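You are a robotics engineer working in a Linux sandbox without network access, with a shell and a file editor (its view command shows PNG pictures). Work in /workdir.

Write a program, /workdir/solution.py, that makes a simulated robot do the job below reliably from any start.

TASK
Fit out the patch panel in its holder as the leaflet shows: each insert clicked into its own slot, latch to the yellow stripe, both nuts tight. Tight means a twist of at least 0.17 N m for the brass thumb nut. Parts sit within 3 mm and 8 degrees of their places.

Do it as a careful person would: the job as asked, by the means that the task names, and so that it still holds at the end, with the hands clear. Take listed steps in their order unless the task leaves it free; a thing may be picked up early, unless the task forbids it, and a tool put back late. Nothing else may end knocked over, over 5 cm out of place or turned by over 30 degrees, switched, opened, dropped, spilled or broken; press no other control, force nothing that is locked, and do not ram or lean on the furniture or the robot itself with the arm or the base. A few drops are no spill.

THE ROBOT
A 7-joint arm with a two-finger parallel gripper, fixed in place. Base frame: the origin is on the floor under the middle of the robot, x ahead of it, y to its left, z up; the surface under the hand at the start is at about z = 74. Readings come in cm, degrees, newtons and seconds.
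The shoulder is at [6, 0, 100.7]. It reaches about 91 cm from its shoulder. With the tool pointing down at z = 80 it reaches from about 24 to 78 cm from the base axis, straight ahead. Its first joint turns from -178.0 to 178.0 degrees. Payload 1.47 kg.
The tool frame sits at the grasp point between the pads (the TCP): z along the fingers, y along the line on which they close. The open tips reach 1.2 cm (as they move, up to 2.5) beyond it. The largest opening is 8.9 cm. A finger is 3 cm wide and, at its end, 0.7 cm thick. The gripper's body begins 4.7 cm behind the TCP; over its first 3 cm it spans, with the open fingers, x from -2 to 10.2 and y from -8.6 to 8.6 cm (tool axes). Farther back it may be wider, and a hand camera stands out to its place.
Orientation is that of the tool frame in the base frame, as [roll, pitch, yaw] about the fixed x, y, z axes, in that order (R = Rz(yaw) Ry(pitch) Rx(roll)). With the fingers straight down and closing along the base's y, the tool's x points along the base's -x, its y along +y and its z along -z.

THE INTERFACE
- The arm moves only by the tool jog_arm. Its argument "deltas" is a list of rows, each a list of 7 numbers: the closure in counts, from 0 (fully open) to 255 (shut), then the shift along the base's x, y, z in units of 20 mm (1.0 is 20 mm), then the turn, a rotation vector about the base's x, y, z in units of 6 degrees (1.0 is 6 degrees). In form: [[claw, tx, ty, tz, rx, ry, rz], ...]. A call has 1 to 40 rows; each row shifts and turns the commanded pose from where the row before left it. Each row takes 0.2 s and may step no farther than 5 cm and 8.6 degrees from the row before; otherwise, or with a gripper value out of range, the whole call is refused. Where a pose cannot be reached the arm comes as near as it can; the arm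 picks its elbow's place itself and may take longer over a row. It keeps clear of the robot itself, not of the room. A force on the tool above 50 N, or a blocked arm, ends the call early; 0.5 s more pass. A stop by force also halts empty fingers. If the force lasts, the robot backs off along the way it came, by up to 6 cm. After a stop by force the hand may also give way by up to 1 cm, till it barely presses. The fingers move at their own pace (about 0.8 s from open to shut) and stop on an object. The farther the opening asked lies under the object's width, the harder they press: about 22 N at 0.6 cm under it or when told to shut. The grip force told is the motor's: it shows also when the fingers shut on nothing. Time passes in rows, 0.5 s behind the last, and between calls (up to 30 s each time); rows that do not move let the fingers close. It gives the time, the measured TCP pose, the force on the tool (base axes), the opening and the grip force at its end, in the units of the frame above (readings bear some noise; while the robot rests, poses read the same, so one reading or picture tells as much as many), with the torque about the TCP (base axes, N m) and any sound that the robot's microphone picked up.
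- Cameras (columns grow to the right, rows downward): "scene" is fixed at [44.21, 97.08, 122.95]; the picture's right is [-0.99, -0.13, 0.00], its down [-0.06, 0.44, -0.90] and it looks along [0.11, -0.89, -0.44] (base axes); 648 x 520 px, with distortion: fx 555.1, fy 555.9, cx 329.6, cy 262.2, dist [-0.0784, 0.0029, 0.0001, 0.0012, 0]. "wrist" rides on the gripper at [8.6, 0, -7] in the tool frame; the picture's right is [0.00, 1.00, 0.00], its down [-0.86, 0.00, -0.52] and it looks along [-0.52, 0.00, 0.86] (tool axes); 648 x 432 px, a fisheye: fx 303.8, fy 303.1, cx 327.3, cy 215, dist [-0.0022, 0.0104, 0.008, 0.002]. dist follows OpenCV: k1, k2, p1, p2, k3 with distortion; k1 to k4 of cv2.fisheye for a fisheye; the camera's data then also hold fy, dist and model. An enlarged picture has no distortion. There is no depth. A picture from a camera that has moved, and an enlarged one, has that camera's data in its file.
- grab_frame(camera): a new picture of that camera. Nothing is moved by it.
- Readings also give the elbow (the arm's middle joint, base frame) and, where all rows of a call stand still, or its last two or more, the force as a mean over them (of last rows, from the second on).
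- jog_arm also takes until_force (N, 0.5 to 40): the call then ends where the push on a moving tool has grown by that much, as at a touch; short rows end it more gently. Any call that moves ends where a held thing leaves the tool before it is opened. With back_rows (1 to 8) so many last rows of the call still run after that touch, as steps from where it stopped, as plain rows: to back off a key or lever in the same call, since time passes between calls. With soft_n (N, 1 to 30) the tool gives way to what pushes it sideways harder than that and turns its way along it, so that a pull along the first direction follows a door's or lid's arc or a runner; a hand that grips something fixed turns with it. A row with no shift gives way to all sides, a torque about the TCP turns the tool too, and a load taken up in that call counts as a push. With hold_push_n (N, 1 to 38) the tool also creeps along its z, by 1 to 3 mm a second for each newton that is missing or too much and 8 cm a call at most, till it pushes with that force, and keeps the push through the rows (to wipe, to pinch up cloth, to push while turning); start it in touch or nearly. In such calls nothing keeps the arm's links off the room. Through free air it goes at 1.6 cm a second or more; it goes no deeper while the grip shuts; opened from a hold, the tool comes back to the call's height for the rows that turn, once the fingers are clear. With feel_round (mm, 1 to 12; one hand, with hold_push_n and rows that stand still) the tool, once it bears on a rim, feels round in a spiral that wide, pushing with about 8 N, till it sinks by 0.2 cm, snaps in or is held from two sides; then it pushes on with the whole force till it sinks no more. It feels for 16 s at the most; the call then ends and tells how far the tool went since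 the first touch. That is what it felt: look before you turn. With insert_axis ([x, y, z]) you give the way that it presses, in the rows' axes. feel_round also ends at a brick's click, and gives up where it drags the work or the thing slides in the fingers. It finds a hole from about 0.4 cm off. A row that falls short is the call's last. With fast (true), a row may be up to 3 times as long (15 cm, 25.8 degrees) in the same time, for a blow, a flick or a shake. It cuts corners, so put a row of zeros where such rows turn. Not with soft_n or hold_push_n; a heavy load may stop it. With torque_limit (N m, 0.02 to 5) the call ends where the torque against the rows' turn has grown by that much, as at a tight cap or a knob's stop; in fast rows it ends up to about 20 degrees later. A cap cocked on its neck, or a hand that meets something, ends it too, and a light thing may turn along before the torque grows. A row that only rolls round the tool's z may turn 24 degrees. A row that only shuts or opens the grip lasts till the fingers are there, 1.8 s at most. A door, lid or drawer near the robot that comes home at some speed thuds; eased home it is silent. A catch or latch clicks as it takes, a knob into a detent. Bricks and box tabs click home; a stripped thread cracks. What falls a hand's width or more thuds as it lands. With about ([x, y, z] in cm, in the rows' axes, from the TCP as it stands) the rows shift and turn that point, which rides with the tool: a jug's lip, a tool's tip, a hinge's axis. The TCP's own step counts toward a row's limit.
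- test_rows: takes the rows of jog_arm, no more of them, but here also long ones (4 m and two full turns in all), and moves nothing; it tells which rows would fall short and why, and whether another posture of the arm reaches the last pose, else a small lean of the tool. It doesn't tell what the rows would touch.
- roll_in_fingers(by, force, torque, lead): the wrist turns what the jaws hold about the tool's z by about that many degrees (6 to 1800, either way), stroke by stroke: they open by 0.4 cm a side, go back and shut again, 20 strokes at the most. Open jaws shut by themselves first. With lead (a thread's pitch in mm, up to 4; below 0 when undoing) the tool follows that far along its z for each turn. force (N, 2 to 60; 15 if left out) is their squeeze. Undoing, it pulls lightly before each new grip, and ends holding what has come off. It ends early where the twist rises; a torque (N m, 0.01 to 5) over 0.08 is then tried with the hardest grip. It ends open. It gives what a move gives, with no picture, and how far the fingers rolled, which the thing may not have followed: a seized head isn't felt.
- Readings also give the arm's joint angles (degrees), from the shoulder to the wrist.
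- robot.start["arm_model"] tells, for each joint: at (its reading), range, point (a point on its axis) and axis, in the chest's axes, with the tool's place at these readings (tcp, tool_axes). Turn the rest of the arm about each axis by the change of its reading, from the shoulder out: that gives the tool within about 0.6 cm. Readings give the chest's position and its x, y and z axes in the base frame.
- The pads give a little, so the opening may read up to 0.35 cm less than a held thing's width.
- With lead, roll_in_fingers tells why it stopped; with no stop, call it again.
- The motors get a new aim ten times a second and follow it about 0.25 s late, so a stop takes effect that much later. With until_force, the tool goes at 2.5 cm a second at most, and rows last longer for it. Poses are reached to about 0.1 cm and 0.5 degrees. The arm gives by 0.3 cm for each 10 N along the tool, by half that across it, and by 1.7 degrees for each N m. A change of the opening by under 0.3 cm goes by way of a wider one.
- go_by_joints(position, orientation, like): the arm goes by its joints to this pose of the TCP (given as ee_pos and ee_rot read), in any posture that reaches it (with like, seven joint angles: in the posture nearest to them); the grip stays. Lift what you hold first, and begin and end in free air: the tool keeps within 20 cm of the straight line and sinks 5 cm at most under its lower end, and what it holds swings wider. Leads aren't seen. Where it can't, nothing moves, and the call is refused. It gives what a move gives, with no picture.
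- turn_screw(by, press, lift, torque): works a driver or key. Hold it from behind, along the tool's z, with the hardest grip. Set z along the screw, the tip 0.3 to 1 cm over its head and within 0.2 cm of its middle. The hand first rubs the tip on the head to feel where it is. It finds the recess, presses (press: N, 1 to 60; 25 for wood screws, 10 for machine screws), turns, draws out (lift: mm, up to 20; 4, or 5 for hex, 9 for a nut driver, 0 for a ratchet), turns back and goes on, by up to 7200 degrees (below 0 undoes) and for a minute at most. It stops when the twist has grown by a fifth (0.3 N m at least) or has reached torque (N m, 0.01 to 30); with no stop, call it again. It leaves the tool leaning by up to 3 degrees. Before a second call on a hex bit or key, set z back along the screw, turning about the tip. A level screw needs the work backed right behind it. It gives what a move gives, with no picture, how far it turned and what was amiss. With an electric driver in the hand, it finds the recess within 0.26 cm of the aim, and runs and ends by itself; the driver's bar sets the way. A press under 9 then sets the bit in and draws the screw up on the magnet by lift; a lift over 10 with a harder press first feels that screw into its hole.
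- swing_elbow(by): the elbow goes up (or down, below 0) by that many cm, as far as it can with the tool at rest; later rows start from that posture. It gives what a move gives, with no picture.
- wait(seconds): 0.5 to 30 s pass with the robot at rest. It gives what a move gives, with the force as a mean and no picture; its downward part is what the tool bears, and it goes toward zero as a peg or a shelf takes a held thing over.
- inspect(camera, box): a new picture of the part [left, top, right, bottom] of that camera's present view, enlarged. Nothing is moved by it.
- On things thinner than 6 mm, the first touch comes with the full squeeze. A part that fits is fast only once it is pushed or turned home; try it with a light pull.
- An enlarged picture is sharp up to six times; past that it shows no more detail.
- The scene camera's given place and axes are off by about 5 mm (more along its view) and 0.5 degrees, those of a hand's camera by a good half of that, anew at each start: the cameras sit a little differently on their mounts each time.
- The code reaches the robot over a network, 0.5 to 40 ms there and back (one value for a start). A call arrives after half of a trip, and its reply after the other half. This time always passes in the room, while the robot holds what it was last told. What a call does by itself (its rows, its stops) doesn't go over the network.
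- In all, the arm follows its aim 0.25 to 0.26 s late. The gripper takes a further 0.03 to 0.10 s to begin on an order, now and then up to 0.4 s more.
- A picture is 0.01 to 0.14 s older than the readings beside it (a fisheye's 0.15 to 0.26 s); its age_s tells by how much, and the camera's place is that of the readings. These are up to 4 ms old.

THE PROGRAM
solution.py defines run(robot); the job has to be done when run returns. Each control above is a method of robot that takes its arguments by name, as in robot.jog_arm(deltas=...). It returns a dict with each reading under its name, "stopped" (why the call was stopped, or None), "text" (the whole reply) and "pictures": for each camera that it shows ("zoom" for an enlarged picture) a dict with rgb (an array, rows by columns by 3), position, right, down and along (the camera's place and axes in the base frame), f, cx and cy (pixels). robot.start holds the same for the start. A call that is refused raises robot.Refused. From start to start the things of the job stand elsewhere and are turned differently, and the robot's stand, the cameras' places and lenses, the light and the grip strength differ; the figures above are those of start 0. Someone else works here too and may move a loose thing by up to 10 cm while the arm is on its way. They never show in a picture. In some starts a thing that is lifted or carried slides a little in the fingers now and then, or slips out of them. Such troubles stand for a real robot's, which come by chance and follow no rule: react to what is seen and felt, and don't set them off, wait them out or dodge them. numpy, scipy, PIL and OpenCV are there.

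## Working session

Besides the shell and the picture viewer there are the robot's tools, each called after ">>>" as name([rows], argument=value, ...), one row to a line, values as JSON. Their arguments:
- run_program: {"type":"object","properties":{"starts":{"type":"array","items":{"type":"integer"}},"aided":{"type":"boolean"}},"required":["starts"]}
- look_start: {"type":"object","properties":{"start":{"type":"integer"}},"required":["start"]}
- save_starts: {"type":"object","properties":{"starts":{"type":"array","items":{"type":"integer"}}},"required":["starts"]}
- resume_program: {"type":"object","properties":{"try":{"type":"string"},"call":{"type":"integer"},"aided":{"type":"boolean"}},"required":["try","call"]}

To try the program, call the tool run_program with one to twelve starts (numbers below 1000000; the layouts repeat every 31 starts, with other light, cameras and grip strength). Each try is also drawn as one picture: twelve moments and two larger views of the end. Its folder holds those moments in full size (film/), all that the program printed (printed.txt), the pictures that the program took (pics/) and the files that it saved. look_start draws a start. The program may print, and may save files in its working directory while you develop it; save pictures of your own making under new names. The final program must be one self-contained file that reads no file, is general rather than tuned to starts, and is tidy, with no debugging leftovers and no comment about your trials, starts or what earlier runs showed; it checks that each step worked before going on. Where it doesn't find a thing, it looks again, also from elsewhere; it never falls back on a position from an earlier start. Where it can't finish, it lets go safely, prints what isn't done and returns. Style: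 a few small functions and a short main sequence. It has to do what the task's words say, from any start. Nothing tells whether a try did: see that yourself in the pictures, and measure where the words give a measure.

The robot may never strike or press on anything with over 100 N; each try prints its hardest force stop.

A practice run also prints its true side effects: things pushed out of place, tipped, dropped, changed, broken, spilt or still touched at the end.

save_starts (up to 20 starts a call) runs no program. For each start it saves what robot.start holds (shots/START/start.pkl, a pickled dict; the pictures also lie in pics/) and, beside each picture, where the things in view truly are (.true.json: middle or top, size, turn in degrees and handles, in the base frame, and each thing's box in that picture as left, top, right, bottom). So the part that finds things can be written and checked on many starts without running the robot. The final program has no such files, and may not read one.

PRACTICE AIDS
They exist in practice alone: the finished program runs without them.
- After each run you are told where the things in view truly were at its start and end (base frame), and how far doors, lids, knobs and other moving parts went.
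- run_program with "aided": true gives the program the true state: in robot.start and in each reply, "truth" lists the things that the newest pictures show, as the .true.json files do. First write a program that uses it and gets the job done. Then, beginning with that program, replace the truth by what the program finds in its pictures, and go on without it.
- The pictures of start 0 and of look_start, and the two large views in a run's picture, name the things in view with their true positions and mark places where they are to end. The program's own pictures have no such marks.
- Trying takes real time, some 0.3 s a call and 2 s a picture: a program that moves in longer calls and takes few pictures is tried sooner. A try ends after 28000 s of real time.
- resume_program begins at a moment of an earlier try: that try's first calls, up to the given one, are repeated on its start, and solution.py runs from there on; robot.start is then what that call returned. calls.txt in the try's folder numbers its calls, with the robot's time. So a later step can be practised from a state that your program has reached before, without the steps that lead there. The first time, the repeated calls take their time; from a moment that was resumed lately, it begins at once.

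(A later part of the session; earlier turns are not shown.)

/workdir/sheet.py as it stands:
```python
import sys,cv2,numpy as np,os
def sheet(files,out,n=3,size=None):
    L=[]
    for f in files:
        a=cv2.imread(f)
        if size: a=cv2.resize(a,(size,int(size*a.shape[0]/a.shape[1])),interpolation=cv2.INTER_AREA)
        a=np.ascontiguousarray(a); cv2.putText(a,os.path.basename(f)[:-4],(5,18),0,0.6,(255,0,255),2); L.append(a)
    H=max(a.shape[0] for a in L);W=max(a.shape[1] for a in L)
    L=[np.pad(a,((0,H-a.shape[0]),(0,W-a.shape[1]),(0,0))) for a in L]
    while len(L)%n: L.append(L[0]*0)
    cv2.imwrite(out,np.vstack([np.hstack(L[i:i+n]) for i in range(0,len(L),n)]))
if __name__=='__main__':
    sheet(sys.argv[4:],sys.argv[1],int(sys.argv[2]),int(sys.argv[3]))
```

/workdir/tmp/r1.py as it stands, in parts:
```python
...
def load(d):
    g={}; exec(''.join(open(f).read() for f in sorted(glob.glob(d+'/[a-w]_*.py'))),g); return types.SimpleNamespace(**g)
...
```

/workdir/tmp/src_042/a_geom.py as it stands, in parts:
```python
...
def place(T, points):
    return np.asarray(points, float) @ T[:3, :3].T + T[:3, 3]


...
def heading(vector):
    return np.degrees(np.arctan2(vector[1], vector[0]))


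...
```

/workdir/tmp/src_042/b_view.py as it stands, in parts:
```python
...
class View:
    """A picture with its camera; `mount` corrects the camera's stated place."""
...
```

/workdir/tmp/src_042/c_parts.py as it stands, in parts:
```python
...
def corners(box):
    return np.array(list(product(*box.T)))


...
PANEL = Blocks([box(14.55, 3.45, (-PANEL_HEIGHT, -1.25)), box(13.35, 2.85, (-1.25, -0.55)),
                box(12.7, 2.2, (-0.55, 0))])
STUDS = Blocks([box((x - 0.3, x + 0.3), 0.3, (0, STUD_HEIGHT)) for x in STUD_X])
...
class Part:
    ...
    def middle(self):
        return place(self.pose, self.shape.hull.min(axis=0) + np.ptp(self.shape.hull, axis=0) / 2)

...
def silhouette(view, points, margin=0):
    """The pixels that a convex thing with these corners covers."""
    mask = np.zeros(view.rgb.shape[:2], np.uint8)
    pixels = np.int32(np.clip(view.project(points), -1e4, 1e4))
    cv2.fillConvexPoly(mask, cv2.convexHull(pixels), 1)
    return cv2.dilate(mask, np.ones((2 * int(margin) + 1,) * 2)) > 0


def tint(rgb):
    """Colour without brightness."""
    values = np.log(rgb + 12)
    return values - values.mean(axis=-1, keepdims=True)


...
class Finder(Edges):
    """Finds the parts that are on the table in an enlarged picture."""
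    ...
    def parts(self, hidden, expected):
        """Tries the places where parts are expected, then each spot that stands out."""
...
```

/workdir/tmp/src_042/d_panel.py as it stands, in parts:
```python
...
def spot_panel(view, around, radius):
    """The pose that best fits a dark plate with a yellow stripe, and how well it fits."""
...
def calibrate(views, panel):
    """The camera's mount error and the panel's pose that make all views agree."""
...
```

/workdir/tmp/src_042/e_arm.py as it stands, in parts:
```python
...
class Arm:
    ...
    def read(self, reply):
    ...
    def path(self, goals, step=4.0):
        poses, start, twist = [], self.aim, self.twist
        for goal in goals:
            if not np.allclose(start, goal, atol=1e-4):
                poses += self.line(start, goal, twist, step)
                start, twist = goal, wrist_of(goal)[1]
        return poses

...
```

```bash
cd /workdir; mkdir -p data/r43; python - <<'E'
import json,glob,os,numpy as np
fs=sorted(glob.glob('runs/043_start2035/pics/*_zoom.json'),key=lambda f:int(os.path.basename(f).split('_')[0]))
for f in fs[8:70]:
    d=json.load(open(f)); p=np.array(d['position']); a=np.array(d['along'])
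    g=p+a*(76.2-p[2])/a[2]
    print(os.path.basename(f)[:4],g[:2].round(1),round(p[2],1),round(d['f']),end=' | ')
print(d.keys())
E
sed -n 195,270p runs/043_start2035/calls.txt | tr '\n' ';'; cat src/y_debug.py | head -80; cat tmp/n1.py | head -30
```

```text
024_ [69.4 37. ] 107.9 695 | 026_ [54.5 38.3] 109.7 660 | 028_ [54.7 14.9] 109.7 658 | 031_ [74.5 14.3] 109.7 659 | 033_ [73.8 -9. ] 109.8 657 | 035_ [53.6 -9.3] 109.6 658 | 038_ [ 61.8 -31.9] 109.7 658 | 040_ [ 85.7 -15.5] 108.6 657 | 043_ [75.5 43. ] 101.9 701 | 047_ [73.8 37.3] 85.2 917 | 063_ [49.6 41.7] 87.8 936 | 071_ [67.6 17.4] 90.2 484 | 081_ [68.6 34.4] 87.9 970 | 098_ [61.6 38.7] 87.7 937 | 109_ [67.8 22. ] 90.1 427 | 121_ [48.6  4.1] 87.8 938 | 127_ [67.7 24.7] 90.1 404 | 140_ [74.7 -4.2] 87.8 938 | 146_ [67.5  7.7] 90.1 408 | 157_ [54.2  3. ] 87.8 937 | 166_ [67.4 12.1] 90.1 488 | 175_ [ 58.4 -14.5] 87.7 927 | 184_ [67.6 15.1] 90.1 474 | 196_ [56.3 31. ] 88.1 992 | 204_ [67.6 20. ] 90.1 489 | 213_ [87.2 34.8] 92.4 1056 | 222_ [83.2 32.9] 90.4 1184 | 225_ [78.4 37. ] 95.2 900 | 227_ [79.4 31.7] 96.1 951 | 229_ [88.1 29.9] 91.3 973 | 233_ [75.5 43.1] 102.0 700 | 236_ [97.8 32. ] 92.2 1415 | 238_ [84.8 35. ] 96.2 939 | 241_ [84.9 25.7] 96.9 938 | 243_ [102.2  25.1] 89.4 1120 | 245_ [90.6 32.4] 97.8 1095 | 248_ [83.  32.8] 90.2 1183 | 250_ [78.5 37. ] 95.1 903 | 252_ [79.4 31.7] 95.9 938 | 254_ [88.7 29.3] 93.6 1118 | 258_ [69.3 37.1] 107.9 695 | 261_ [87.1 25.7] 90.4 1200 | 263_ [79.7 32.5] 95.2 846 | 265_ [86.3 26. ] 96.3 1026 | 268_ [92.4 21.5] 93.7 1135 | 271_ [88.  23.9] 90.4 1011 | 273_ [82.2 28.2] 95.0 900 | 276_ [77.  19.7] 96.2 847 | 278_ [89.9 17.1] 95.9 1138 | 281_ [74.7 14.7] 109.9 666 | 285_ [86.3 26.7] 90.5 1200 | 287_ [78.7 33.4] 95.3 855 | 289_ [82.1 25.7] 96.2 946 | 291_ [91.6 22.6] 93.8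 1138 | 295_ [87.6 24.8] 90.4 1012 | 297_ [81.8 29.1] 94.9 900 | 299_ [76.7 20.5] 96.2 847 | 301_ [87.1 21.4] 92.3 1045 | 305_ [81.9  7.2] 91.2 1044 | 307_ [80.2 14.6] 95.8 888 | 309_ [77.  7.] 96.3 950 | 311_ [85.2  2.7] 93.3 1007 | dict_keys(['position', 'right', 'down', 'along', 'f', 'cx', 'cy', 'age_s'])
195 350.0 s inspect;196 358.8 s jog_arm;197 360.4 s jog_arm;198 360.4 s inspect;199 369.6 s jog_arm;200 371.9 s jog_arm;201 371.9 s inspect;202 377.5 s jog_arm;203 377.5 s inspect;204 381.9 s jog_arm;205 381.9 s inspect;206 388.4 s jog_arm;207 388.5 s inspect;208 401.7 s jog_arm;209 401.7 s inspect;210 408.3 s jog_arm;211 408.3 s inspect;212 413.5 s jog_arm;213 413.5 s inspect;214 417.4 s jog_arm;215 417.4 s inspect;216 423.0 s jog_arm;217 423.0 s inspect;218 432.5 s jog_arm;219 433.2 s jog_arm;220 433.2 s inspect;221 442.6 s jog_arm;222 444.9 s jog_arm;223 444.9 s inspect;224 450.3 s jog_arm;225 450.3 s inspect;226 454.7 s jog_arm;227 454.7 s inspect;228 460.4 s jog_arm;229 460.4 s inspect;230 474.7 s jog_arm;231 476.4 s jog_arm;232 476.4 s inspect;233 481.1 s jog_arm;234 481.1 s inspect;235 485.9 s jog_arm;236 485.9 s inspect;237 491.7 s jog_arm;238 491.7 s inspect;239 501.0 s jog_arm;240 501.7 s jog_arm;241 501.7 s inspect;242 511.0 s jog_arm;243 512.9 s jog_arm;244 512.9 s inspect;245 518.3 s jog_arm;246 518.3 s inspect;247 522.5 s jog_arm;248 522.5 s inspect;249 528.4 s jog_arm;250 528.4 s inspect;251 542.3 s jog_arm;252 544.0 s jog_arm;253 544.0 s inspect;254 548.8 s jog_arm;255 548.8 s inspect;256 553.5 s jog_arm;257 553.5 s inspect;258 559.3 s jog_arm;259 559.3 s inspect;260 573.2 s jog_arm;261 574.9 s jog_arm;262 574.9 s inspect;263 579.5 s jog_arm;264 579.5 s inspect;265 584.0 s jog_arm;266 584.0 s inspect;267 589.5 s jog_arm;268 589.6 s inspect;269 598.3 s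 jog_arm;270 599.0 s jog_arm;
# ======== development only
import time as _time, pickle as _pickle
_LOG=[]; _G={'t0':_time.time(),'n':0,'truth':[], 'pics':[]}
def _note(*a):
    line='%4d %5.0f '%(_G['n'],_G.get('t',0))+' '.join(str(np.round(x,2).tolist()) if isinstance(x,(np.ndarray,float)) else str(x) for x in a)
    open('log.txt','a').write(line+'\n')
class _Robot:
    def __init__(s,r): s.r=r; s.start=r.start; s.Refused=r.Refused
    def __getattr__(s,k):
        f=getattr(s.r,k)
        def call(**kw):
            if _time.time()-_G['t0']>3800 or _G["n"]>1500: raise RuntimeError('dev time limit')
            rep=f(**kw); _G['n']+=1; _G['t']=rep.get('time_s',_G.get('t',0))
            if rep.get('truth') is not None: _G['truth']=rep['truth']
            opts={a:b for a,b in kw.items() if a not in('deltas','camera','like')}
            open('calls.log','a').write('%d %.1f %s rows=%d %s pos=%s rot=%s F=%s Tz=%s w=%s J7=%s %s %s\n'%(_G['n'],_G['t'],k,len(kw.get('deltas',[])),opts,rep.get('ee_pos'),rep.get('ee_rot'),rep.get('mean force',rep.get('ft_force')),rep.get('ft_torque'),rep.get('width'),(rep.get('joint angles') or [0]*7)[6],rep.get('heard',''),rep.get('stopped') or ''))
            _held(rep)
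            if kw.get('feel_round') or rep.get('stopped'): open('calls.log','a').write('      '+rep['text'].replace('\n',' | ')[:330]+'\n')
            return rep
        return call
def _true(part):
    c=[t for t in _G['truth'] if 'centre' in t and (part.kind in t['name']) and (part.kind!='jack' or part.colour in t['name'])]
    if not c: return None
    mid=place(part.pose,(part.shape.hull.min(0)+part.shape.hull.max(0))/2)
    t=min(c,key=lambda t:np.linalg.norm(t['centre']-mid))
    return (mid-t['centre']).round(2).tolist(), round(float(wrapped(heading(part.pose[:3,0])-t.get('yaw',0))),1), 'tilt',t.get('tilt')
def _held(rep):
    c=_G.get('cell')
    if c and c.held and 'ee_rot' in rep and rep.get('truth'):
        T=pose(rep['ee_pos'],*rep['ee_rot'][::-1]); p=c.held.moved(T); r=_true(p)
        if r: open('calls.log','a').write('         held %s true-belief(tool)=%s yaw %s %s\n'%(p.name,(-np.array(r[0])@T[:3,:3]).round(2).tolist(),r[1],r[3]))
def _wrap(name,after=None,before=None,owner=None):
    g=globals(); f=getattr(owner,name) if owner else g[name]
    def w(*a,**k):
        if before: before(*a,**k)
        r=f(*a,**k)
        if after: after(r,*a,**k)
        return r
    setattr(owner,name,w) if owner else g.__setitem__(name,w)
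def _uv(cell,p): return place(inverse(cell.panel),p.middle)[:2].round(1).tolist()
def _pic(view):
    d=dict(view.data); d['rgb']=np.uint8(d['rgb']); return dict(pic=d,tool=view.tool,opening=view.opening,subject=view.subject)
def _keep(kind,cell,view,**more):
    _G['k']=_G.get('k',0)+1
    t=lambda p:p and (p.kind,p.pose,p.colour)
    _pickle.dump(dict(kind=kind,n=_G['n'],**_pic(view),mount=cell.arm.mount,panel=cell.panel,tint=cell.table_tint,truth=_G['truth'],stray=t(cell.stray),
        held=t(cell.held),fitted=list(map(t,cell.fitted)),loose=list(map(t,cell.loose)),first=list(map(t,cell.first_parts)),**more),open('v%04d_%03d_%s.pkl'%(_G['n'],_G['k'],kind),'wb'))
def _uvz(cell,x): return place(inverse(cell.panel),x).round(1).tolist()
def _zoomed(view,*a): _G['pics']=_G['pics'][-3:]+[view]
_wrap('zoom',_zoomed,owner=Arm)
_wrap('locate_panel',lambda c,arm:(_G.update(cell=c),_note('panel',c.panel[:3,3],float(heading(c.panel[:3,0])),'mount',arm.mount[:3,3],turn_of(arm.mount))))
_wrap('update',lambda r,c,v:_note('  sees',[(p.name,_uv(c,p),round(float(p.match),2),int(p.sure)) for p in r]),lambda c,v:_keep('look',c,v),owner=Cell)
_wrap('look_closely',lambda r,c,p,g:_note(' close look',p.name,'cost %.1f'%g.cost,'fits' if g.fits else 'moves',r and (r.middle-p.middle).round(2).tolist(),r and _true(r)))
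_wrap('close_on',lambda r,c,p,g:_note(' holds',p.name,c.arm.width,'of',float(g.width),c.held.pose[:3,3],'twist',c.arm.twist))
_wrap('set_down',lambda r,c:_note(' set down',_uvz(c,r.middle),'tilt',float(r.tilt),_true(r)))
_wrap('place_to_rest',lambda r,c:_note('  rest cost',float(r.cost),'lean',lean_and_yaw(r.pose)[0]))
_wrap('follow_panel',lambda r,v,p:_note(' panel moved',(inverse(p)@r)[:3,3],float(heading((inverse(p)@r)[:3,0])),len(panel_marks(v,r,.15))))
_wrap('bring_over',lambda r,c,s:_note(' over',r,place(inverse(c.panel@s)@c.arm.tool,c.held.pose[:3,3])))
_wrap('press',lambda r,c,s,*a,**k:_note('  press',a,bool(r),place(inverse(c.panel@s)@c.arm.tool,c.held.pose[:3,3]),c.arm.force,c.arm.heard))
_wrap('feel_for',lambda r,c:_note('  FELT',c.arm.force,c.arm.heard))
_wrap('tighten',lambda r,c,s:_note(' tight',r,float(lacking(c,s))))
_wrap('fit_part',None,lambda c,*s:_note('STEP',s[0],float(s[1])))
_wrap('free_hand',None,lambda c:_note('FREE HAND',c.held and c.held.name,c.arm.width))
_wrap('fit_freely',lambda r,pics,kind,points,guesses:([_keep('near',_G['cell'],e.view,points=points,guesses=guesses,result=r and r[0].pose) for e in pics],
    [_note('  FREE FIT',_uvz(_G['cell'],p.middle),'tilt %.0f m %.2f w %.0f'%(p.tilt,p.match,p.weight),len(pics),'views') for p in r[:1]]))
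_wrap('examine',lambda r,c,spots,*a:_note(' EX',_uvz(c,spots[0])[:2],r and r.name,r and _true(r)))
_wrap('__init__',lambda r,n,c,b:(_keep('again',c,n.view,before=_pic(b)),_note(' NEWS',_uvz(c,b.subject[0])[:2],[_uvz(c,s[0])[:2] for s in n.places(c.stray.kind!='bar')])),owner=News)
_wrap('best_grasp',lambda r,*a:_G.update(grasp=r))
_wrap('drag',lambda r,c,p:_note(' DRAGGED',_uvz(c,p.middle),'to',_uvz(c,r.middle),_true(r)))
_wrap('take',lambda r,c,p,g,o:_note(' TOOK cost',float(_G['grasp'].cost),'lean',lean_and_yaw(_G['grasp'].pose)[0]))
Trouble.__init__=lambda s,*a:_note('TROUBLE',*a)
_run=run
def run(robot):
    try: _run(_Robot(robot))
    finally: print('calls',_G['n'],'sim',_G.get('t'),'real',round(_time.time()-_G['t0']),'cpu',round(_time.process_time()),'MB',__import__('resource').getrusage(0).ru_maxrss//1024)
import pickle, numpy as np, glob, types, json, cv2, sys
def mod(d):
    g={}; exec(''.join(open(f).read() for f in sorted(glob.glob(d+'/[a-w]_*.py'))),g); return types.SimpleNamespace(**g)
M={'old':mod('tmp/src_039'),'new':mod('src')}
def view(S,d,mount):
    v=S.View(d['pic'],mount); v.tool,v.opening,v.subject=d['tool'],d['opening'],d['subject']; return v
def news(S,d):
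    v=view(S,d,d['mount']); P=lambda t:S.Part(*t)
    c=types.SimpleNamespace(table=d['panel'][2,3]-2.2,travel=lambda T:0,arm=types.SimpleNamespace(grip=lambda o:0,zoom=lambda *a:v),
      loose=list(map(P,d['loose'])),fitted=list(map(P,d['fitted'])),first_parts=list(map(P,d['first'])),stray=P(d['stray']))
    return S.News(c,view(S,d['before'],d['mount'])),c
fs=[f for r in ('r22','r24','r26','r30') for f in sorted(glob.glob(f'data/{r}/*again.pkl'))][int(sys.argv[1])::2]
n=0; tot={'old':0,'new':0}
for f in fs:
    d=pickle.load(open(f,'rb')); out={}
    kind,_,col=d['stray']
    for k,S in M.items():
        N,c=news(S,d); R=N.places(kind!='bar'); tot[k]+=len(R)
        T=[np.array(t['centre']) for t in d['truth'] if 'centre' in t and kind in t['name'] and (kind!='jack' or col in t['name'])]
        T=[t for t in T if all(np.linalg.norm(t-p.middle)>1 for p in c.loose+c.fitted) and N.view.shows(N.view.project(t))]
        if not T or kind=='bar': continue
        at=T[0]; p=S.Part(kind,S.pose(at-S.Part(kind,np.eye(4)).middle))
        off=min([float(np.linalg.norm(np.cross(S.unit(sp[-1]-sp[0]),at-sp[0]))) for sp in R]+[9])
        out[k]=(off<2.5,bool(N.confirm(p))); px=N.view.project(at).round()
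    if out:
        n+=1
        if out['old']!=out['new']: print(f,kind,out,px,N.view.rgb.shape)
print(len(fs),'pictures',n,'with the stray in view; places',tot)
```

```bash
cd /workdir; cat src/c_parts.py src/b_view.py
```

```text
# ---------------------------------------------------------------- the parts' shapes

SPACING = 0.12


def segment(a, b):
    """Points along an edge, each with the edge's direction; short edges get fewer."""
    a, b = np.array(a, float), np.array(b, float)
    length = np.linalg.norm(b - a)
    count = max(round(length * min(length, 1.1) / SPACING), 1)
    steps = (np.arange(count)[:, None] + 0.5) / count
    return np.stack([a + steps * (b - a), np.tile(unit(b - a), (count, 1))], axis=1)


def circle(radius, z, x=0.0):
    angles = np.arange(0, 2 * np.pi, SPACING / radius)
    cos, sin = np.cos(angles), np.sin(angles)
    return np.stack([np.c_[x + radius * cos, radius * sin, z + 0 * cos],
                     np.c_[-sin, cos, 0 * cos]], axis=1)


def box(x, y, z):
    """A box's two corners; a single number is a half width."""
    return np.transpose([(-span, span) if np.isscalar(span) else span for span in (x, y, z)])


def corners(box):
    return np.array(list(product(*box.T)))


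class Blocks:
    """A shape made of boxes."""

    def __init__(self, boxes, rings=()):
        self.boxes = np.array(boxes)
        self.hull = np.concatenate([corners(b) for b in boxes])
        edges = [segment(a, b) for block in boxes for a, b in combinations(corners(block), 2)
                 if np.sum(a != b) == 1]
        self.edges = np.concatenate(edges + list(rings))
        self.dots = self.edges[::4, 0]

    def outline(self, eye, every):
        """The edges that are seen from that point."""
        points = self.edges[::every, 0].T[:, None]
        rays = eye[:, None, None] - points + 1e-9
        near = (self.boxes[:, 0].T[..., None] + 0.01 - points) / rays
        far = (self.boxes[:, 1].T[..., None] - 0.01 - points) / rays
        enter, leave = np.minimum(near, far).max(axis=0), np.maximum(near, far).min(axis=0)
        return self.edges[::every][~np.any((enter < leave) & (leave > 0), axis=0)]


class Discs:
    """A round shape: discs (radius, bottom, top) on the z axis, with a hole through them."""

    def __init__(self, hole, *discs):
        self.discs = np.array(discs)
        self.boxes = np.array([box(radius, radius, ends) for radius, *ends in discs])
        rims = np.concatenate([circle(radius, z) for radius, *ends in discs for z in ends])
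        self.hull = rims[:, 0]
        self.edges = np.concatenate([rims, circle(hole, 0), circle(hole, discs[-1][2])])
        self.dots = np.concatenate([circle(radius, z)[::4, 0] for radius, low, high in discs
                                    for z in np.linspace(low, high, int(high - low) + 2)])

    def outline(self, eye, every):
        edges = [self.edges]
        for radius, low, high in self.discs[self.discs[:, 0] < np.hypot(*eye[:2])]:
            spread = np.arccos(radius / np.hypot(*eye[:2]))
            for angle in np.arctan2(eye[1], eye[0]) + np.array([-spread, spread]):
                x, y = radius * np.cos(angle), radius * np.sin(angle)
                edges.append(segment((x, y, low), (x, y, high)))
        edges = np.concatenate(edges)[::every]
        points, rays = edges[:, :1], eye - edges[:, :1] + 1e-9
        ends = np.sort((self.discs[:, 1:] + (0.01, -0.01) - points[..., 2:]) / rays[..., 2:])
        nearest = -np.sum(points[..., :2] * rays[..., :2], -1) / np.sum(rays[..., :2] ** 2, -1)
        nearest = np.clip(nearest, ends[..., 0].clip(0), ends[..., 1])[..., None]
        radii = np.linalg.norm((points + nearest * rays)[..., :2], axis=-1)
        return edges[~np.any((radii < self.discs[:, 0] - 0.01) & (ends[..., 1] > 0), axis=1)]


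# Each part stands on its origin; an insert's latch is at +y; the bar's origin is one hole.
NOSE = box(0.735, 0.815, (0, 0.9))
PORT = box(0.58, (-0.43, 0.35), (0, 0.2))
TEETH = [box(x, (y - 0.165, y + 0.165), (2.6, 3.3))
         for x in ((-0.83, -0.35), (0.35, 0.83)) for y in 0.41 * np.arange(-2, 3)]
SHAPES = {
    "jack": Blocks([NOSE, PORT, box(0.85, 1.05, (0.9, 2.6)), box(0.4, (1.05, 1.22), (0.9, 2.1)),
                    *TEETH]),
    "blank": Blocks([NOSE, box(0.85, 1.05, (0.9, 1.2)), box(0.4, (1.05, 1.22), (0.9, 1.2)),
                     box(0.7, 0.6, (1.2, 2.5))]),
    "spacer": Discs(0.37, (0.7, 0, 3.6)),
    "nut": Discs(0.33, (0.6, 0, 0.5), (1.2, 0.5, 1.4)),
    "bar": Blocks([box((-1, 23.6), 0.7, (0, 1))], [circle(0.35, 1, x) for x in (0, 22.6)]),
}
INSERT, ROUND = ("jack", "blank"), ("spacer", "nut")
PANEL = Blocks([box(14.55, 3.45, (-PANEL_HEIGHT, -1.25)), box(13.35, 2.85, (-1.25, -0.55)),
                box(12.7, 2.2, (-0.55, 0))])
STUDS = Blocks([box((x - 0.3, x + 0.3), 0.3, (0, STUD_HEIGHT)) for x in STUD_X])
HAND = Blocks([box(5, 5, (-30, -15)), box(2.6, 5.2, (-15, -4.2)),
               box((2.6, 10.8), 1.5, (-10.5, -6.2)), box((-5.7, -2.6), 2.5, (-12, -8))])


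def finger_boxes(opening):
    tip = np.interp(opening, (2.3, 3.7, 5.4, 8.9), (TIP, 2.46, 2.23, 1.24))
    return [box(x, np.sort(side * np.add((0, thick), opening / 2)), (tip - high, tip - low))
            for x, thick, low, high in ((1.5, 0.7, 0, 4.2), (0.85, 1.45, 0.95, 4.2),
                                        (1.5, 3, 4.2, 6.5), (1.5, 5, 5.8, 9)) for side in (1, -1)]


@lru_cache
def hand_shape(opening):
    """The wrist, the hand with its camera, and the fingers, in the tool's frame."""
    return Blocks([*HAND.boxes, *finger_boxes(opening)])


@lru_cache
def between_pads(opening):
    return Blocks([box(1.5, opening / 2, (TIP - 4.2, TIP))])


def distances(shape, T, points):
    """How far each point lies from a shape at that pose; below 0 where it is inside."""
    local = place(inverse(T), points)[:, None]
    outside = np.maximum(shape.boxes[:, 0] - local, local - shape.boxes[:, 1])
    return np.min(np.linalg.norm(outside.clip(0), axis=-1) + outside.max(axis=-1).clip(None, 0), 1)


def gap(shape, T, points):
    return distances(shape, T, points).min(initial=10)


@dataclass(eq=False)
class Part:
    kind: str
    pose: np.ndarray
    colour: str = ""
    match: float = 0.0
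    weight: float = 0.0
    sure: bool = False

    @property
    def name(self):
        return f"{self.colour} jack" if self.kind == "jack" else self.kind

    @property
    def shape(self):
        return SHAPES[self.kind]

    @property
    def hull(self):
        return place(self.pose, self.shape.hull)

    @property
    def middle(self):
        return place(self.pose, self.shape.hull.min(axis=0) + np.ptp(self.shape.hull, axis=0) / 2)

    @property
    def landmark(self):
        """The point by which the part is found: its middle, or the bar's hole."""
        return place(self.pose, (0, 0, 0.5)) if self.kind == "bar" else self.middle

    @property
    def tilt(self):
        return np.degrees(np.arccos(np.clip(self.pose[2, 2], -1, 1)))

    def clear_of(self, others):
        return all(np.linalg.norm(self.middle - other.middle) > 1.3 for other in others)

    def moved(self, T):
        return replace(self, pose=T @ self.pose)

    def facing(self, direction):
        """The normal of the part's side that looks most nearly in that direction."""
        along = direction @ self.pose[:3, :3]
        keep = (1, 1, 0) if self.kind in ROUND else abs(along) == abs(along).max()
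        return self.pose[:3, :3] @ unit(along * keep)


# ---------------------------------------------------------------- finding the parts

def drawn(view, kind, T, every=1):
    """A part's visible edges in the picture: their points, pixels and normals."""
    edges = SHAPES[kind].outline(place(inverse(T), view.eye), every)
    pixels = view.project(place(T, edges[:, 0]))
    along = view.project(place(T, edges[:, 0] + 0.01 * edges[:, 1])) - pixels
    keep = np.linalg.norm(along, axis=-1) > 0.003 * view.scale(T[:3, 3])
    return edges[keep, 0], pixels[keep], unit(along[keep, ::-1] * (-1, 1))


class Edges:
    """The sharp edges that a picture shows round a point; soft shadows are left out."""

    def __init__(self, view, point, hidden=False):
        self.view, self.scale = view, view.scale(point)
        self.open = np.ones(view.rgb.shape[:2], np.float32) * np.logical_not(hidden)
        image, blur = np.log(view.rgb + 12), max(self.scale / 24, 0.9)
        image = cv2.GaussianBlur(image, (0, 0), blur) - cv2.GaussianBlur(image, (0, 0), 3 * blur)
        self.detail = image.mean(axis=-1) * self.open
        x, y = (cv2.Sobel(image, -1, *order) * blur / 2 for order in ((1, 0), (0, 1)))
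        self.tensor = np.stack([x * x, x * y, y * y], axis=-1).mean(axis=2) * self.open[..., None]
        slack = np.ones((2 * round(0.05 * self.scale) + 1,) * 2)
        self.maps = np.zeros((12, *self.open.shape), np.int8)
        for layer, angle in zip(self.maps, np.arange(12) * np.pi / 12):
            strength = self.strength(self.tensor, np.float32([np.cos(angle), np.sin(angle)]))
            layer[:] = self.open * (100 * cv2.blur(cv2.dilate(strength, slack), (3, 3)) - 40)

    @staticmethod
    def across(tensor, normals):
        x, y = normals[..., 0], normals[..., 1]
        return tensor[..., 0] * x * x + 2 * tensor[..., 1] * x * y + tensor[..., 2] * y * y

    def strength(self, tensor, normals):
        """From 0 to 1: how clearly an edge with that normal runs here."""
        across, whole = self.across(tensor, normals), tensor[..., 0] + tensor[..., 2]
        return (across / (whole + 1e-9)) ** 4 * across / (across + 0.05 ** 2)

    def scores(self, kind, T, offsets, every=2):
        """How well a part, or the bar's end, fits at T when shifted by each of the offsets."""
        points, pixels, normals = drawn(self.view, kind, T, every)
        bins = np.round(np.arctan2(*normals.T[::-1]) * 12 / np.pi).astype(int) % 12
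        shifts = self.view.project(T[:3, 3] + offsets) - self.view.project(T[:3, 3])
        strides = (1, self.open.shape[1])
        cells = bins * self.open.size + np.round(pixels).astype(int) @ strides
        cells = cells[points[:, 0] < 3.5, None] + np.round(shifts).astype(int) @ strides
        return self.maps.take(cells, mode="clip").sum(axis=0) / 100

    def rate(self, kind, T):
        """How much of a part's edges shows, and their share in the direction that shows worst."""
        _, pixels, normals = drawn(self.view, kind, T)
        shown = self.view.shows(pixels) & (sample(self.open, pixels) > 0.5)
        if shown.sum() < 30:
            return 0.0, 0.0
        pixels, normals = pixels[shown], normals[shown]
        rates = self.strength(sample(self.tensor, pixels), normals)
        shares = np.linalg.solve(normals.T @ normals + np.eye(2), normals.T * rates @ normals)
        return np.sum(rates - 0.3), np.linalg.eigvals(shares).real.min()

    def pull(self, kind, T, changed, reach):
        """How each changed pose moves a part's edges, and how far off the picture's edges lie."""
        points, pixels, normals = drawn(self.view, kind, T)
        steps = np.linspace(-reach, reach, 21) * self.view.scale(T[:3, 3])
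        line = sample(self.tensor, pixels[:, None] + steps[:, None] * normals[:, None])
        clear = self.strength(line, normals[:, None]) * self.view.shows(pixels)[:, None]
        peaks = clear * self.across(line, normals[:, None]) ** 0.25
        best = (peaks * np.exp(-0.5 * (steps / steps[-1]) ** 2)).argmax(axis=1)
        weights = clear[np.arange(len(best)), best] * (best % 20 > 0) / (0.3 * steps[-1])
        shifts = [self.view.project(place(other, points)) - pixels for other in changed]
        return np.vstack([np.sum(np.multiply(shifts, normals), axis=-1), steps[best]]) * weights


def refined(pictures, kind, T, moved, count, reaches):
    """Pulls a part's edges onto the pictures'; moved(T, x) makes `count` changes to T."""
    for reach in reaches:
        changed = [moved(T, 0.01 * x) for x in np.eye(count)]
        pulls = np.hstack([edges.pull(kind, T, changed, reach) for edges in pictures])
        slopes, misses, x = 100 * pulls[:-1], pulls[-1], np.zeros(count)
        for _ in range(6):
            trusted = slopes / (1 + (x @ slopes - misses) ** 2)
            x = np.linalg.solve(trusted @ slopes.T + 0.1 * np.eye(count), trusted @ misses)
        T = moved(T, x)
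    return T


def on_table(T, x):
    """T shifted on the table and turned about its origin (x[2] in tens of degrees)."""
    return pose(T[:3, 3] + (x[0], x[1], 0), 10 * x[2]) @ pose(-T[:3, 3]) @ T


def silhouette(view, points, margin=0):
    """The pixels that a convex thing with these corners covers."""
    mask = np.zeros(view.rgb.shape[:2], np.uint8)
    pixels = np.int32(np.clip(view.project(points), -1e4, 1e4))
    cv2.fillConvexPoly(mask, cv2.convexHull(pixels), 1)
    return cv2.dilate(mask, np.ones((2 * int(margin) + 1,) * 2)) > 0


def tint(rgb):
    """Colour without brightness."""
    values = np.log(rgb + 12)
    return values - values.mean(axis=-1, keepdims=True)


def colour_name(tints):
    """The colour of the more colourful half of these tints, taken against the table's."""
    if not len(tints):
        return ""
    strengths = np.linalg.norm(tints, axis=-1)
    red, green, blue = np.median(tints[strengths >= np.median(strengths)], axis=0)
    if np.linalg.norm((red, green, blue)) < 0.17:
        return "white" if np.median(strengths) > 0.04 else "grey"
    hue = heading((2 * red - green - blue, 3 ** 0.5 * (green - blue)))
    return min(HUES, key=lambda name: abs(wrapped(HUES[name] - hue)))


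class Finder(Edges):
    """Finds the parts that are on the table in an enlarged picture."""

    def __init__(self, view, table, table_tint):
        self.table = table
        super().__init__(view, view.ground(np.divide(view.rgb.shape[1::-1], 2), table))
        self.tints = tint(cv2.GaussianBlur(view.rgb, (0, 0), 2)) - table_tint
        self.bare = np.linalg.norm(self.tints, axis=-1) < 0.04
        odd = cv2.morphologyEx(np.uint8(~self.bare), cv2.MORPH_CLOSE, np.ones((5, 5)))
        core = cv2.distanceTransform(odd, cv2.DIST_L2, 5) > 2.5 * self.scale
        near = cv2.distanceTransform(np.uint8(~core), cv2.DIST_L2, 5) < 3.4 * self.scale
        self.clutter = cv2.dilate(odd * near, np.ones((9, 9))) > 0

    def search(self, kind, pixel):
        """For each yaw, the place around the pixel where that kind of part fits best."""
        offsets = 0.1 * np.array(list(product(range(-12, 13), range(-12, 13), [0])))
        height = 0.6 * SHAPES[kind].hull[:, 2].max()
        origin, found = self.view.ground(pixel, self.table + height) - (0, 0, height), []
        for yaw in SEARCH_YAWS[kind]:
            scores = self.scores(kind, pose(origin, yaw), offsets)
            found.append((scores.max(), pose(origin + offsets[scores.argmax()], yaw)))
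        return sorted(found, key=lambda fit: -fit[0])

    def fit(self, kind, T):
        """The part of that kind that fits best near T."""
        if kind == "bar":
            T = max((T @ pose(yaw=turn) for turn in np.arange(-8, 8, 0.4)),
                    key=lambda T: self.rate(kind, T))
        part = Part(kind, refined([self], kind, T, on_table, 3, (0.25, 0.15, 0.1, 0.07)))
        part.weight, part.match = self.rate(kind, part.pose)
        part.colour = colour_name(self.tints[silhouette(self.view, part.hull)])
        return part

    def plausible(self, part):
        view = self.view
        if part.kind == "bar":
            pixels = view.project(place(part.pose, [(0, 0, 1), (0.75, 0, 1), (-0.7, 0, 1)]))
            hole, *rim = sample(view.rgb, pixels).sum(axis=-1)
            whole = view.shows(pixels).all() and hole < 0.75 * min(rim)
        else:
            whole = view.shows(view.project(part.hull), 0).all()
        return whole and part.colour in COLOURS[part.kind] and part.match > LEAST_MATCH[part.kind]

    def explain(self, pixel):
        """The part that explains the edges around the pixel best, if any does."""
        fits = []
        for kind in SHAPES:
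            for total, T in self.search(kind, pixel)[:{"jack": 6, "blank": 3}.get(kind, 1)]:
                if total > 8 and self.view.shows(self.view.project(T[:3, 3])):
                    fits.append(self.fit(kind, T))
        best = max(filter(self.plausible, fits), key=lambda part: part.weight, default=None)
        return self.latch_side(best) if best and best.kind in INSERT else best

    def latch_side(self, part):
        """The insert, turned so that its latch lies where a view from the side shows its ends."""
        def ends(T):
            points, pixels, normals = drawn(self.view, part.kind, T)
            short = abs(points[:, 1] - 1.15) < 0.05
            return pixels[short, None], normals[short, None]

        def contrast(pixels, normals):
            steps = np.linspace(-0.06, 0.06, 9)[:, None] * self.scale
            across = self.across(sample(self.tensor, pixels + steps * normals), normals)
            return np.sqrt(abs(across)).max(axis=1).mean() + 0.005

        turned = part.pose @ pose(yaw=180)
        here, there = ends(part.pose), ends(turned)
        askew = abs(unit(place(inverse(part.pose), self.view.eye))[1]) > 0.08
        if askew or not (len(here[0]) and len(there[0])):
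            return part
        lead = contrast(*here) / contrast(*there)
        return replace(part, pose=part.pose if lead > 1 else turned, sure=max(lead, 1 / lead) > 2)

    def could_see(self, part, hidden):
        """Whether a part, or the bar's end, would lie in plain view."""
        dots = part.shape.dots
        pixels = self.view.project(place(part.pose, dots[dots[:, 0] < 2]))
        return self.view.shows(pixels).all() and sample(np.float32(hidden), pixels).mean() < 0.3

    def clearest_spot(self, hidden, tried):
        """The small spot that has most edges all round, if there is one."""
        whole = self.tensor[..., :1] + self.tensor[..., 2:]
        edges = self.tensor / (whole + 0.06 ** 2) * (whole > 0.03 ** 2) * ~hidden[..., None]
        small = cv2.resize(edges, None, fx=0.25, fy=0.25, interpolation=cv2.INTER_AREA)
        xx, xy, yy = cv2.split(cv2.GaussianBlur(small, (0, 0), 0.17 * self.scale))
        spots = ((xx + yy) / 2 - np.hypot((xx - yy) / 2, xy)) * (tried[::4, ::4] == 0)
        row, column = np.unravel_index(spots.argmax(), spots.shape)
        return 4 * np.array([column, row]) + 2 if spots.max() > 0.05 else None

    def parts(self, hidden, expected):
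        """Tries the places where parts are expected, then each spot that stands out."""
        hints = [self.view.project(part.landmark) for part in expected]
        hidden, found = hidden | self.clutter, []
        tried = np.zeros(hidden.shape, np.uint8)
        for _ in range(25):
            pixel = hints.pop() if hints else self.clearest_spot(hidden, tried)
            if pixel is None:
                break
            part = self.explain(pixel)
            cv2.circle(tried, np.int32(pixel).tolist(), int(self.scale), 1, -1)
            if part and part.clear_of(found):
                hidden |= silhouette(self.view, part.hull, 0.2 * self.scale)
                found.append(part)
        return found


SEARCH_YAWS = {"jack": range(0, 180, 6), "blank": range(0, 180, 6), "spacer": [0], "nut": [0],
               "bar": range(0, 360, 6)}
LEAST_MATCH = {"jack": 0.33, "blank": 0.41, "spacer": 0.4, "nut": 0.5, "bar": 0.4}
HUES = {"red": 3, "orange": 32, "yellow": 50, "green": 110, "blue": 220}
COLOURS = {"jack": ["white", *HUES], "blank": ["grey", "white"], "spacer": ["white"],
           "nut": ["yellow", "orange"], "bar": ["grey", "white"]}


# ---------------------------------------------------------------- pictures

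class View:
    """A picture with its camera; `mount` corrects the camera's stated place."""

    def __init__(self, picture, mount=np.eye(4)):
        self.data = picture
        self.rgb = np.float32(picture["rgb"])
        self.stated = pose(picture["position"])
        axes = np.transpose([picture["right"], picture["down"], picture["along"]])
        self.stated[:3, :3] = Rotation.from_matrix(axes).as_matrix()
        self.camera = self.stated @ mount

    @property
    def eye(self):
        return self.camera[:3, 3]

    def project(self, points, camera=None):
        data = self.data
        local = place(inverse(self.camera if camera is None else camera), points)
        flat = local[..., :2] / np.maximum(local[..., 2:], 1e-3)
        if data.get("model") == "fisheye":
            radius = np.linalg.norm(flat, axis=-1, keepdims=True) + 1e-9
            angle = np.arctan(radius)
            flat *= angle * np.polyval([*data["dist"][::-1], 1], angle ** 2) / radius
        return flat * [data["f"], data.get("fy", data["f"])] + [data["cx"], data["cy"]]

    def ground(self, pixels, z):
        """Where the rays through these pixels of an enlarged picture meet the height z."""
        flat = (np.asarray(pixels, float) - [self.data["cx"], self.data["cy"]]) / self.data["f"]
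        rays = np.insert(flat, 2, 1, axis=-1) @ self.camera[:3, :3].T
        return self.eye + rays * (z - self.eye[2]) / np.minimum(rays[..., 2:], -1e-3)

    def shows(self, pixels, margin=3):
        size = np.array(self.rgb.shape[1::-1])
        return np.all((pixels >= margin) & (pixels < size - margin), axis=-1)

    def scale(self, point):
        """Pixels to the cm at that point."""
        return self.data["f"] / place(inverse(self.camera), point)[2]

    def flatten(self, frame, xs, ys):
        """The picture as it lies on a grid in that frame's plane, and where it is shown."""
        points = np.stack([*np.meshgrid(xs, ys), np.zeros((len(ys), len(xs)))], axis=-1)
        pixels = self.project(place(frame, points))
        return sample(self.rgb, pixels), self.shows(pixels)


def yellowness(rgb):
    return (np.minimum(rgb[..., 0], 1.3 * rgb[..., 1]) - rgb[..., 2]
            - 2 * np.maximum(rgb[..., 0] - 1.45 * rgb[..., 1], 0))
```

```bash
cd /workdir; cp -r runs/043_start2035/pics data/r43/p2035; cp -r runs/043_start2040/pics data/r43/p2040; P=data/r43/p2035; python sheet.py tmp/s.png 6 300 $(for n in 196 204 213 222 225 233 258 261 263 265 268 271 273 276 278 281 285 287 289 291 295 297 299 301; do echo $P/${n}_zoom.png; done); sed -n 140,195p runs/043_start2035/calls.txt | tr '\n' ';'
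```

```text
140 246.2 s jog_arm;141 247.4 s jog_arm;142 250.4 s jog_arm;143 251.6 s jog_arm;144 252.3 s jog_arm;145 253.0 s jog_arm;146 256.3 s jog_arm;147 256.3 s inspect;148 257.6 s jog_arm;149 259.3 s jog_arm;150 260.2 s jog_arm;151 261.3 s jog_arm;152 262.2 s jog_arm;153 263.3 s jog_arm;154 269.5 s jog_arm;155 269.5 s inspect;156 270.7 s jog_arm;157 271.6 s jog_arm;158 272.9 s jog_arm;159 273.8 s jog_arm;160 276.2 s jog_arm;161 277.2 s jog_arm;162 278.0 s jog_arm;163 285.2 s jog_arm;164 287.7 s jog_arm;165 287.7 s inspect;166 289.2 s jog_arm;167 290.1 s jog_arm;168 291.0 s jog_arm;169 291.9 s jog_arm;170 293.7 s jog_arm;171 294.8 s jog_arm;172 297.5 s jog_arm;173 297.5 s inspect;174 298.8 s jog_arm;175 300.0 s jog_arm;176 302.9 s jog_arm;177 304.2 s jog_arm;178 305.0 s jog_arm;179 312.2 s jog_arm;180 318.7 s jog_arm;181 318.7 s inspect;182 322.2 s jog_arm;183 323.1 s jog_arm;184 325.3 s jog_arm;185 326.4 s jog_arm;186 327.3 s jog_arm;187 328.6 s jog_arm;188 335.3 s jog_arm;189 335.3 s inspect;190 340.5 s jog_arm;191 340.5 s inspect;192 344.4 s jog_arm;193 344.4 s inspect;194 350.0 s jog_arm;195 350.0 s inspect;
```

View /workdir/tmp/s.png

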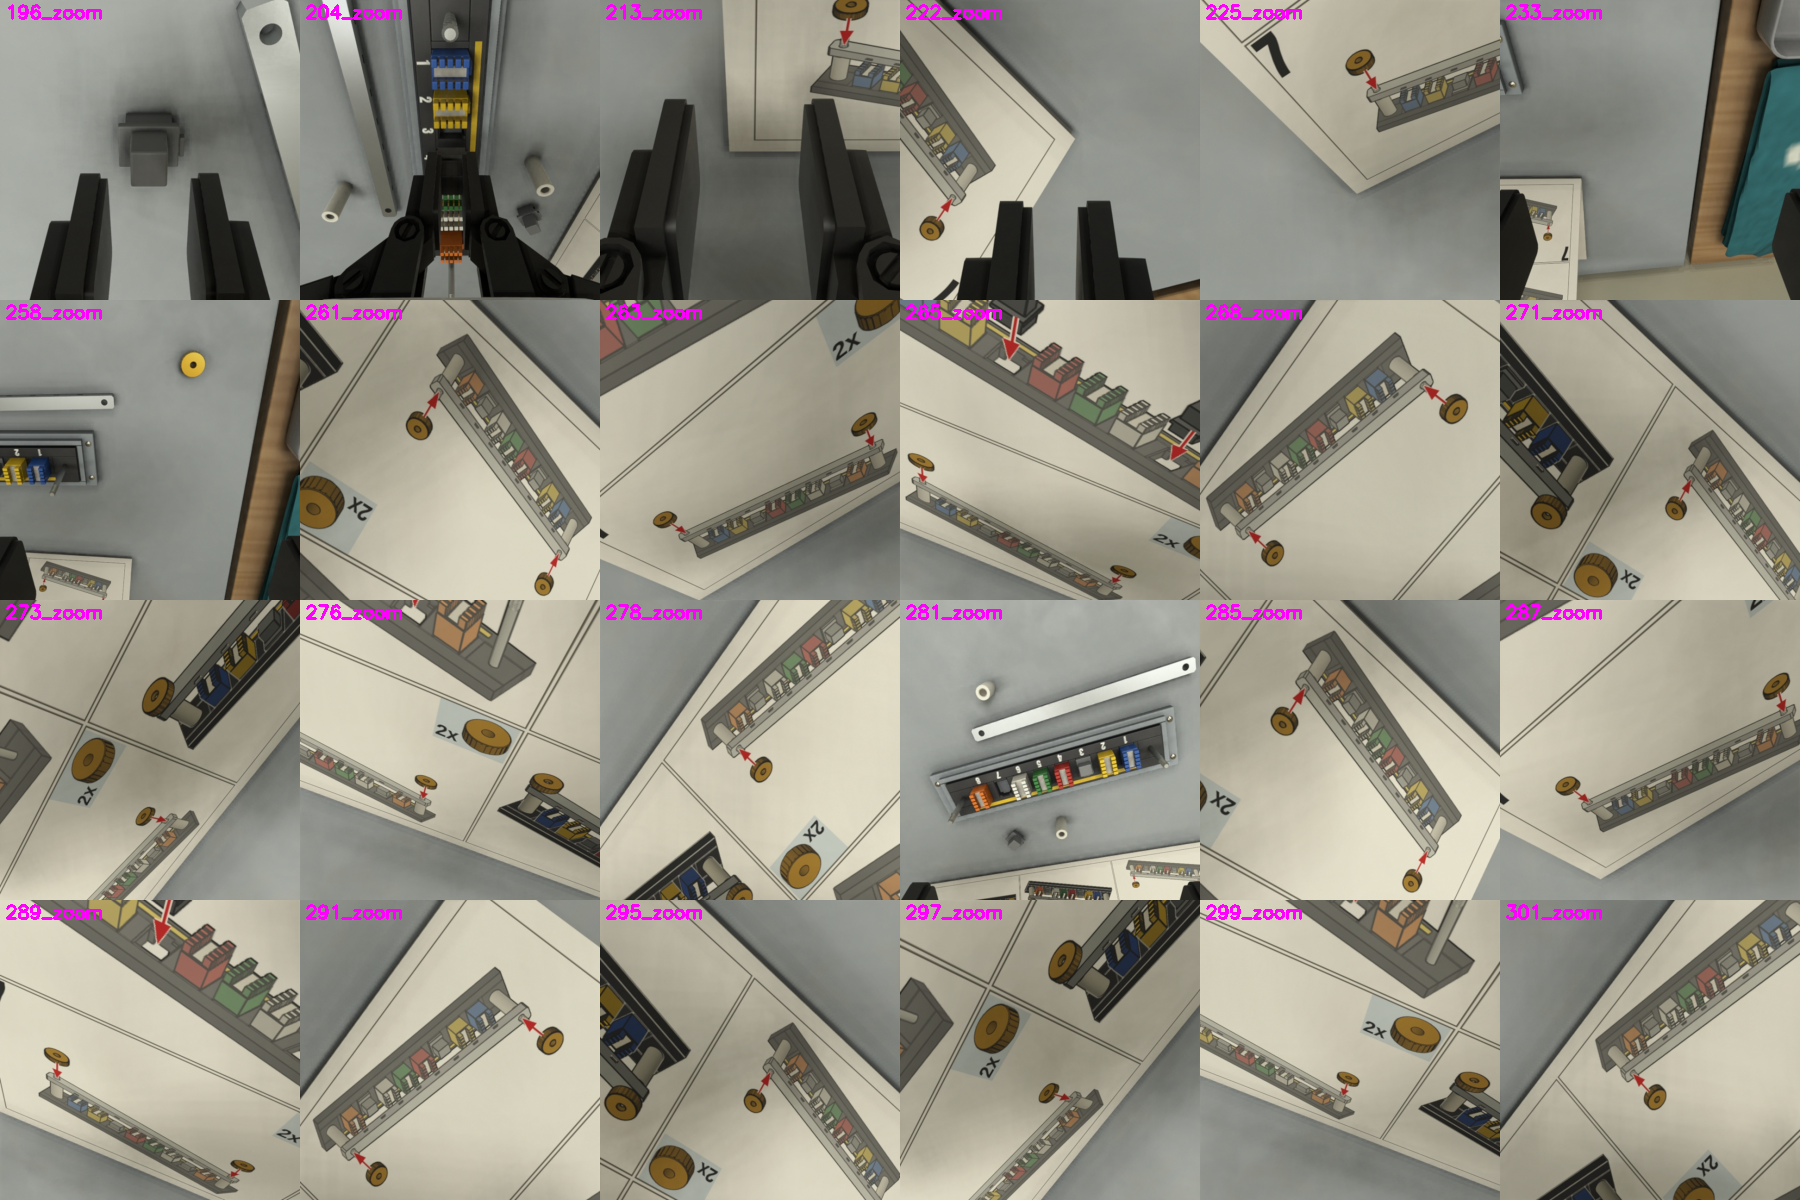

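```bash
cd /workdir; cat > tmp/p1.py <<'E'
import pickle, numpy as np, glob, types, json, cv2, sys
def mod(d):
    g={}; exec(''.join(open(f).read() for f in sorted(glob.glob(d+'/[a-w]_*.py'))),g); return types.SimpleNamespace(**g)
S=mod('src')
def pic(n,s=2035,k='zoom'):
    d=json.load(open(f'data/r43/p{s}/{n}_{k}.json')); d['rgb']=cv2.imread(f'data/r43/p{s}/{n}_{k}.png')[...,::-1]; return d
if __name__=='__main__':
    views=[S.View(pic(n)) for n in ('006','009','011','014','016','019','021')]
    mount,panel=S.calibrate(views,S.spot_panel(S.View(pic('004')),np.array([67.5,16,76.2]),22)[0])
    print(panel[:3,3],S.heading(panel[:3,0]))
    pickle.dump((mount,panel),open('tmp/c2035.pkl','wb'))
    ns=['024','026','028','031','033','035']
    tt=np.median([S.tint(S.View(pic(n)).rgb[::8,::8]) for n in ns],axis=(0,1,2))
    for n in ns+['047','063','081','098','196','213']:
        v=S.View(pic(n),mount); F=S.Finder(v,panel[2,3]-2.2,tt)
        hid=np.any([S.silhouette(v,S.place(panel,S.corners(b)),3) for b in (*S.PANEL.boxes,*S.STUDS.boxes)],axis=0)
        print(n,[(p.name,p.middle[:2].round(1).tolist(),round(float(p.match),2),round(float(p.weight))) for p in F.parts(hid,[])])
E
OMP_NUM_THREADS=1 python tmp/p1.py; P=data/r43/p2035; python sheet.py tmp/s.png 3 500 $(for n in 024 031 047 081 196 213; do echo $P/${n}_zoom.png; done)
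```

```text
[67.53885455 16.03043818 76.18074954] -89.92666893111478
024 [('yellow jack', [67.8, 31.9], 0.46, 80), ('red jack', [74.3, 37.0], 0.5, 109), ('nut', [56.7, 41.1], 0.86, 66), ('bar', [60.9, 20.8], 0.59, 238), ('blank', [55.7, 29.6], 0.64, 72)]
026 [('nut', [56.7, 41.1], 0.75, 60), ('blank', [55.7, 29.6], 0.45, 60), ('bar', [60.9, 20.8], 0.51, 253), ('blank', [65.0, 29.9], 0.48, 58)]
028 [('blue jack', [49.5, 5.4], 0.54, 95), ('white jack', [54.0, 1.4], 0.33, 40), ('blank', [55.6, 29.6], 0.55, 76), ('spacer', [57.0, 11.9], 0.47, 40), ('bar', [60.8, 20.8], 0.57, 339)]
031 [('orange jack', [75.1, -2.7], 0.41, 58), ('blank', [55.9, 29.6], 0.59, 84), ('bar', [60.9, 20.8], 0.78, 490), ('spacer', [57.1, 12.0], 0.72, 37), ('blank', [75.6, 8.2], 0.48, 52), ('spacer', [75.0, 15.0], 0.56, 52)]
033 [('orange jack', [75.1, -2.7], 0.52, 93), ('green jack', [57.6, -13.1], 0.4, 52), ('white jack', [54.0, 1.4], 0.61, 70), ('bar', [60.9, 20.8], 0.76, 122), ('nut', [65.6, -17.7], 0.7, 61)]
035 [('green jack', [57.6, -13.1], 0.39, 49), ('white jack', [54.1, 1.4], 0.47, 86), ('blue jack', [49.5, 5.4], 0.36, 43)]
047 [('red jack', [74.3, 37.0], 0.54, 109), ('blank', [83.4, 35.1], 0.51, 68)]
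063 [('red jack', [49.7, 40.0], 0.69, 157)]
081 [('yellow jack', [67.8, 31.9], 0.7, 119)]
098 [('yellow jack', [61.5, 37.0], 0.65, 139), ('bar', [60.8, 20.8], 0.54, 93)]
196 [('blank', [55.9, 29.6], 0.64, 86), ('bar', [61.0, 20.8], 0.75, 123)]
213 []
```

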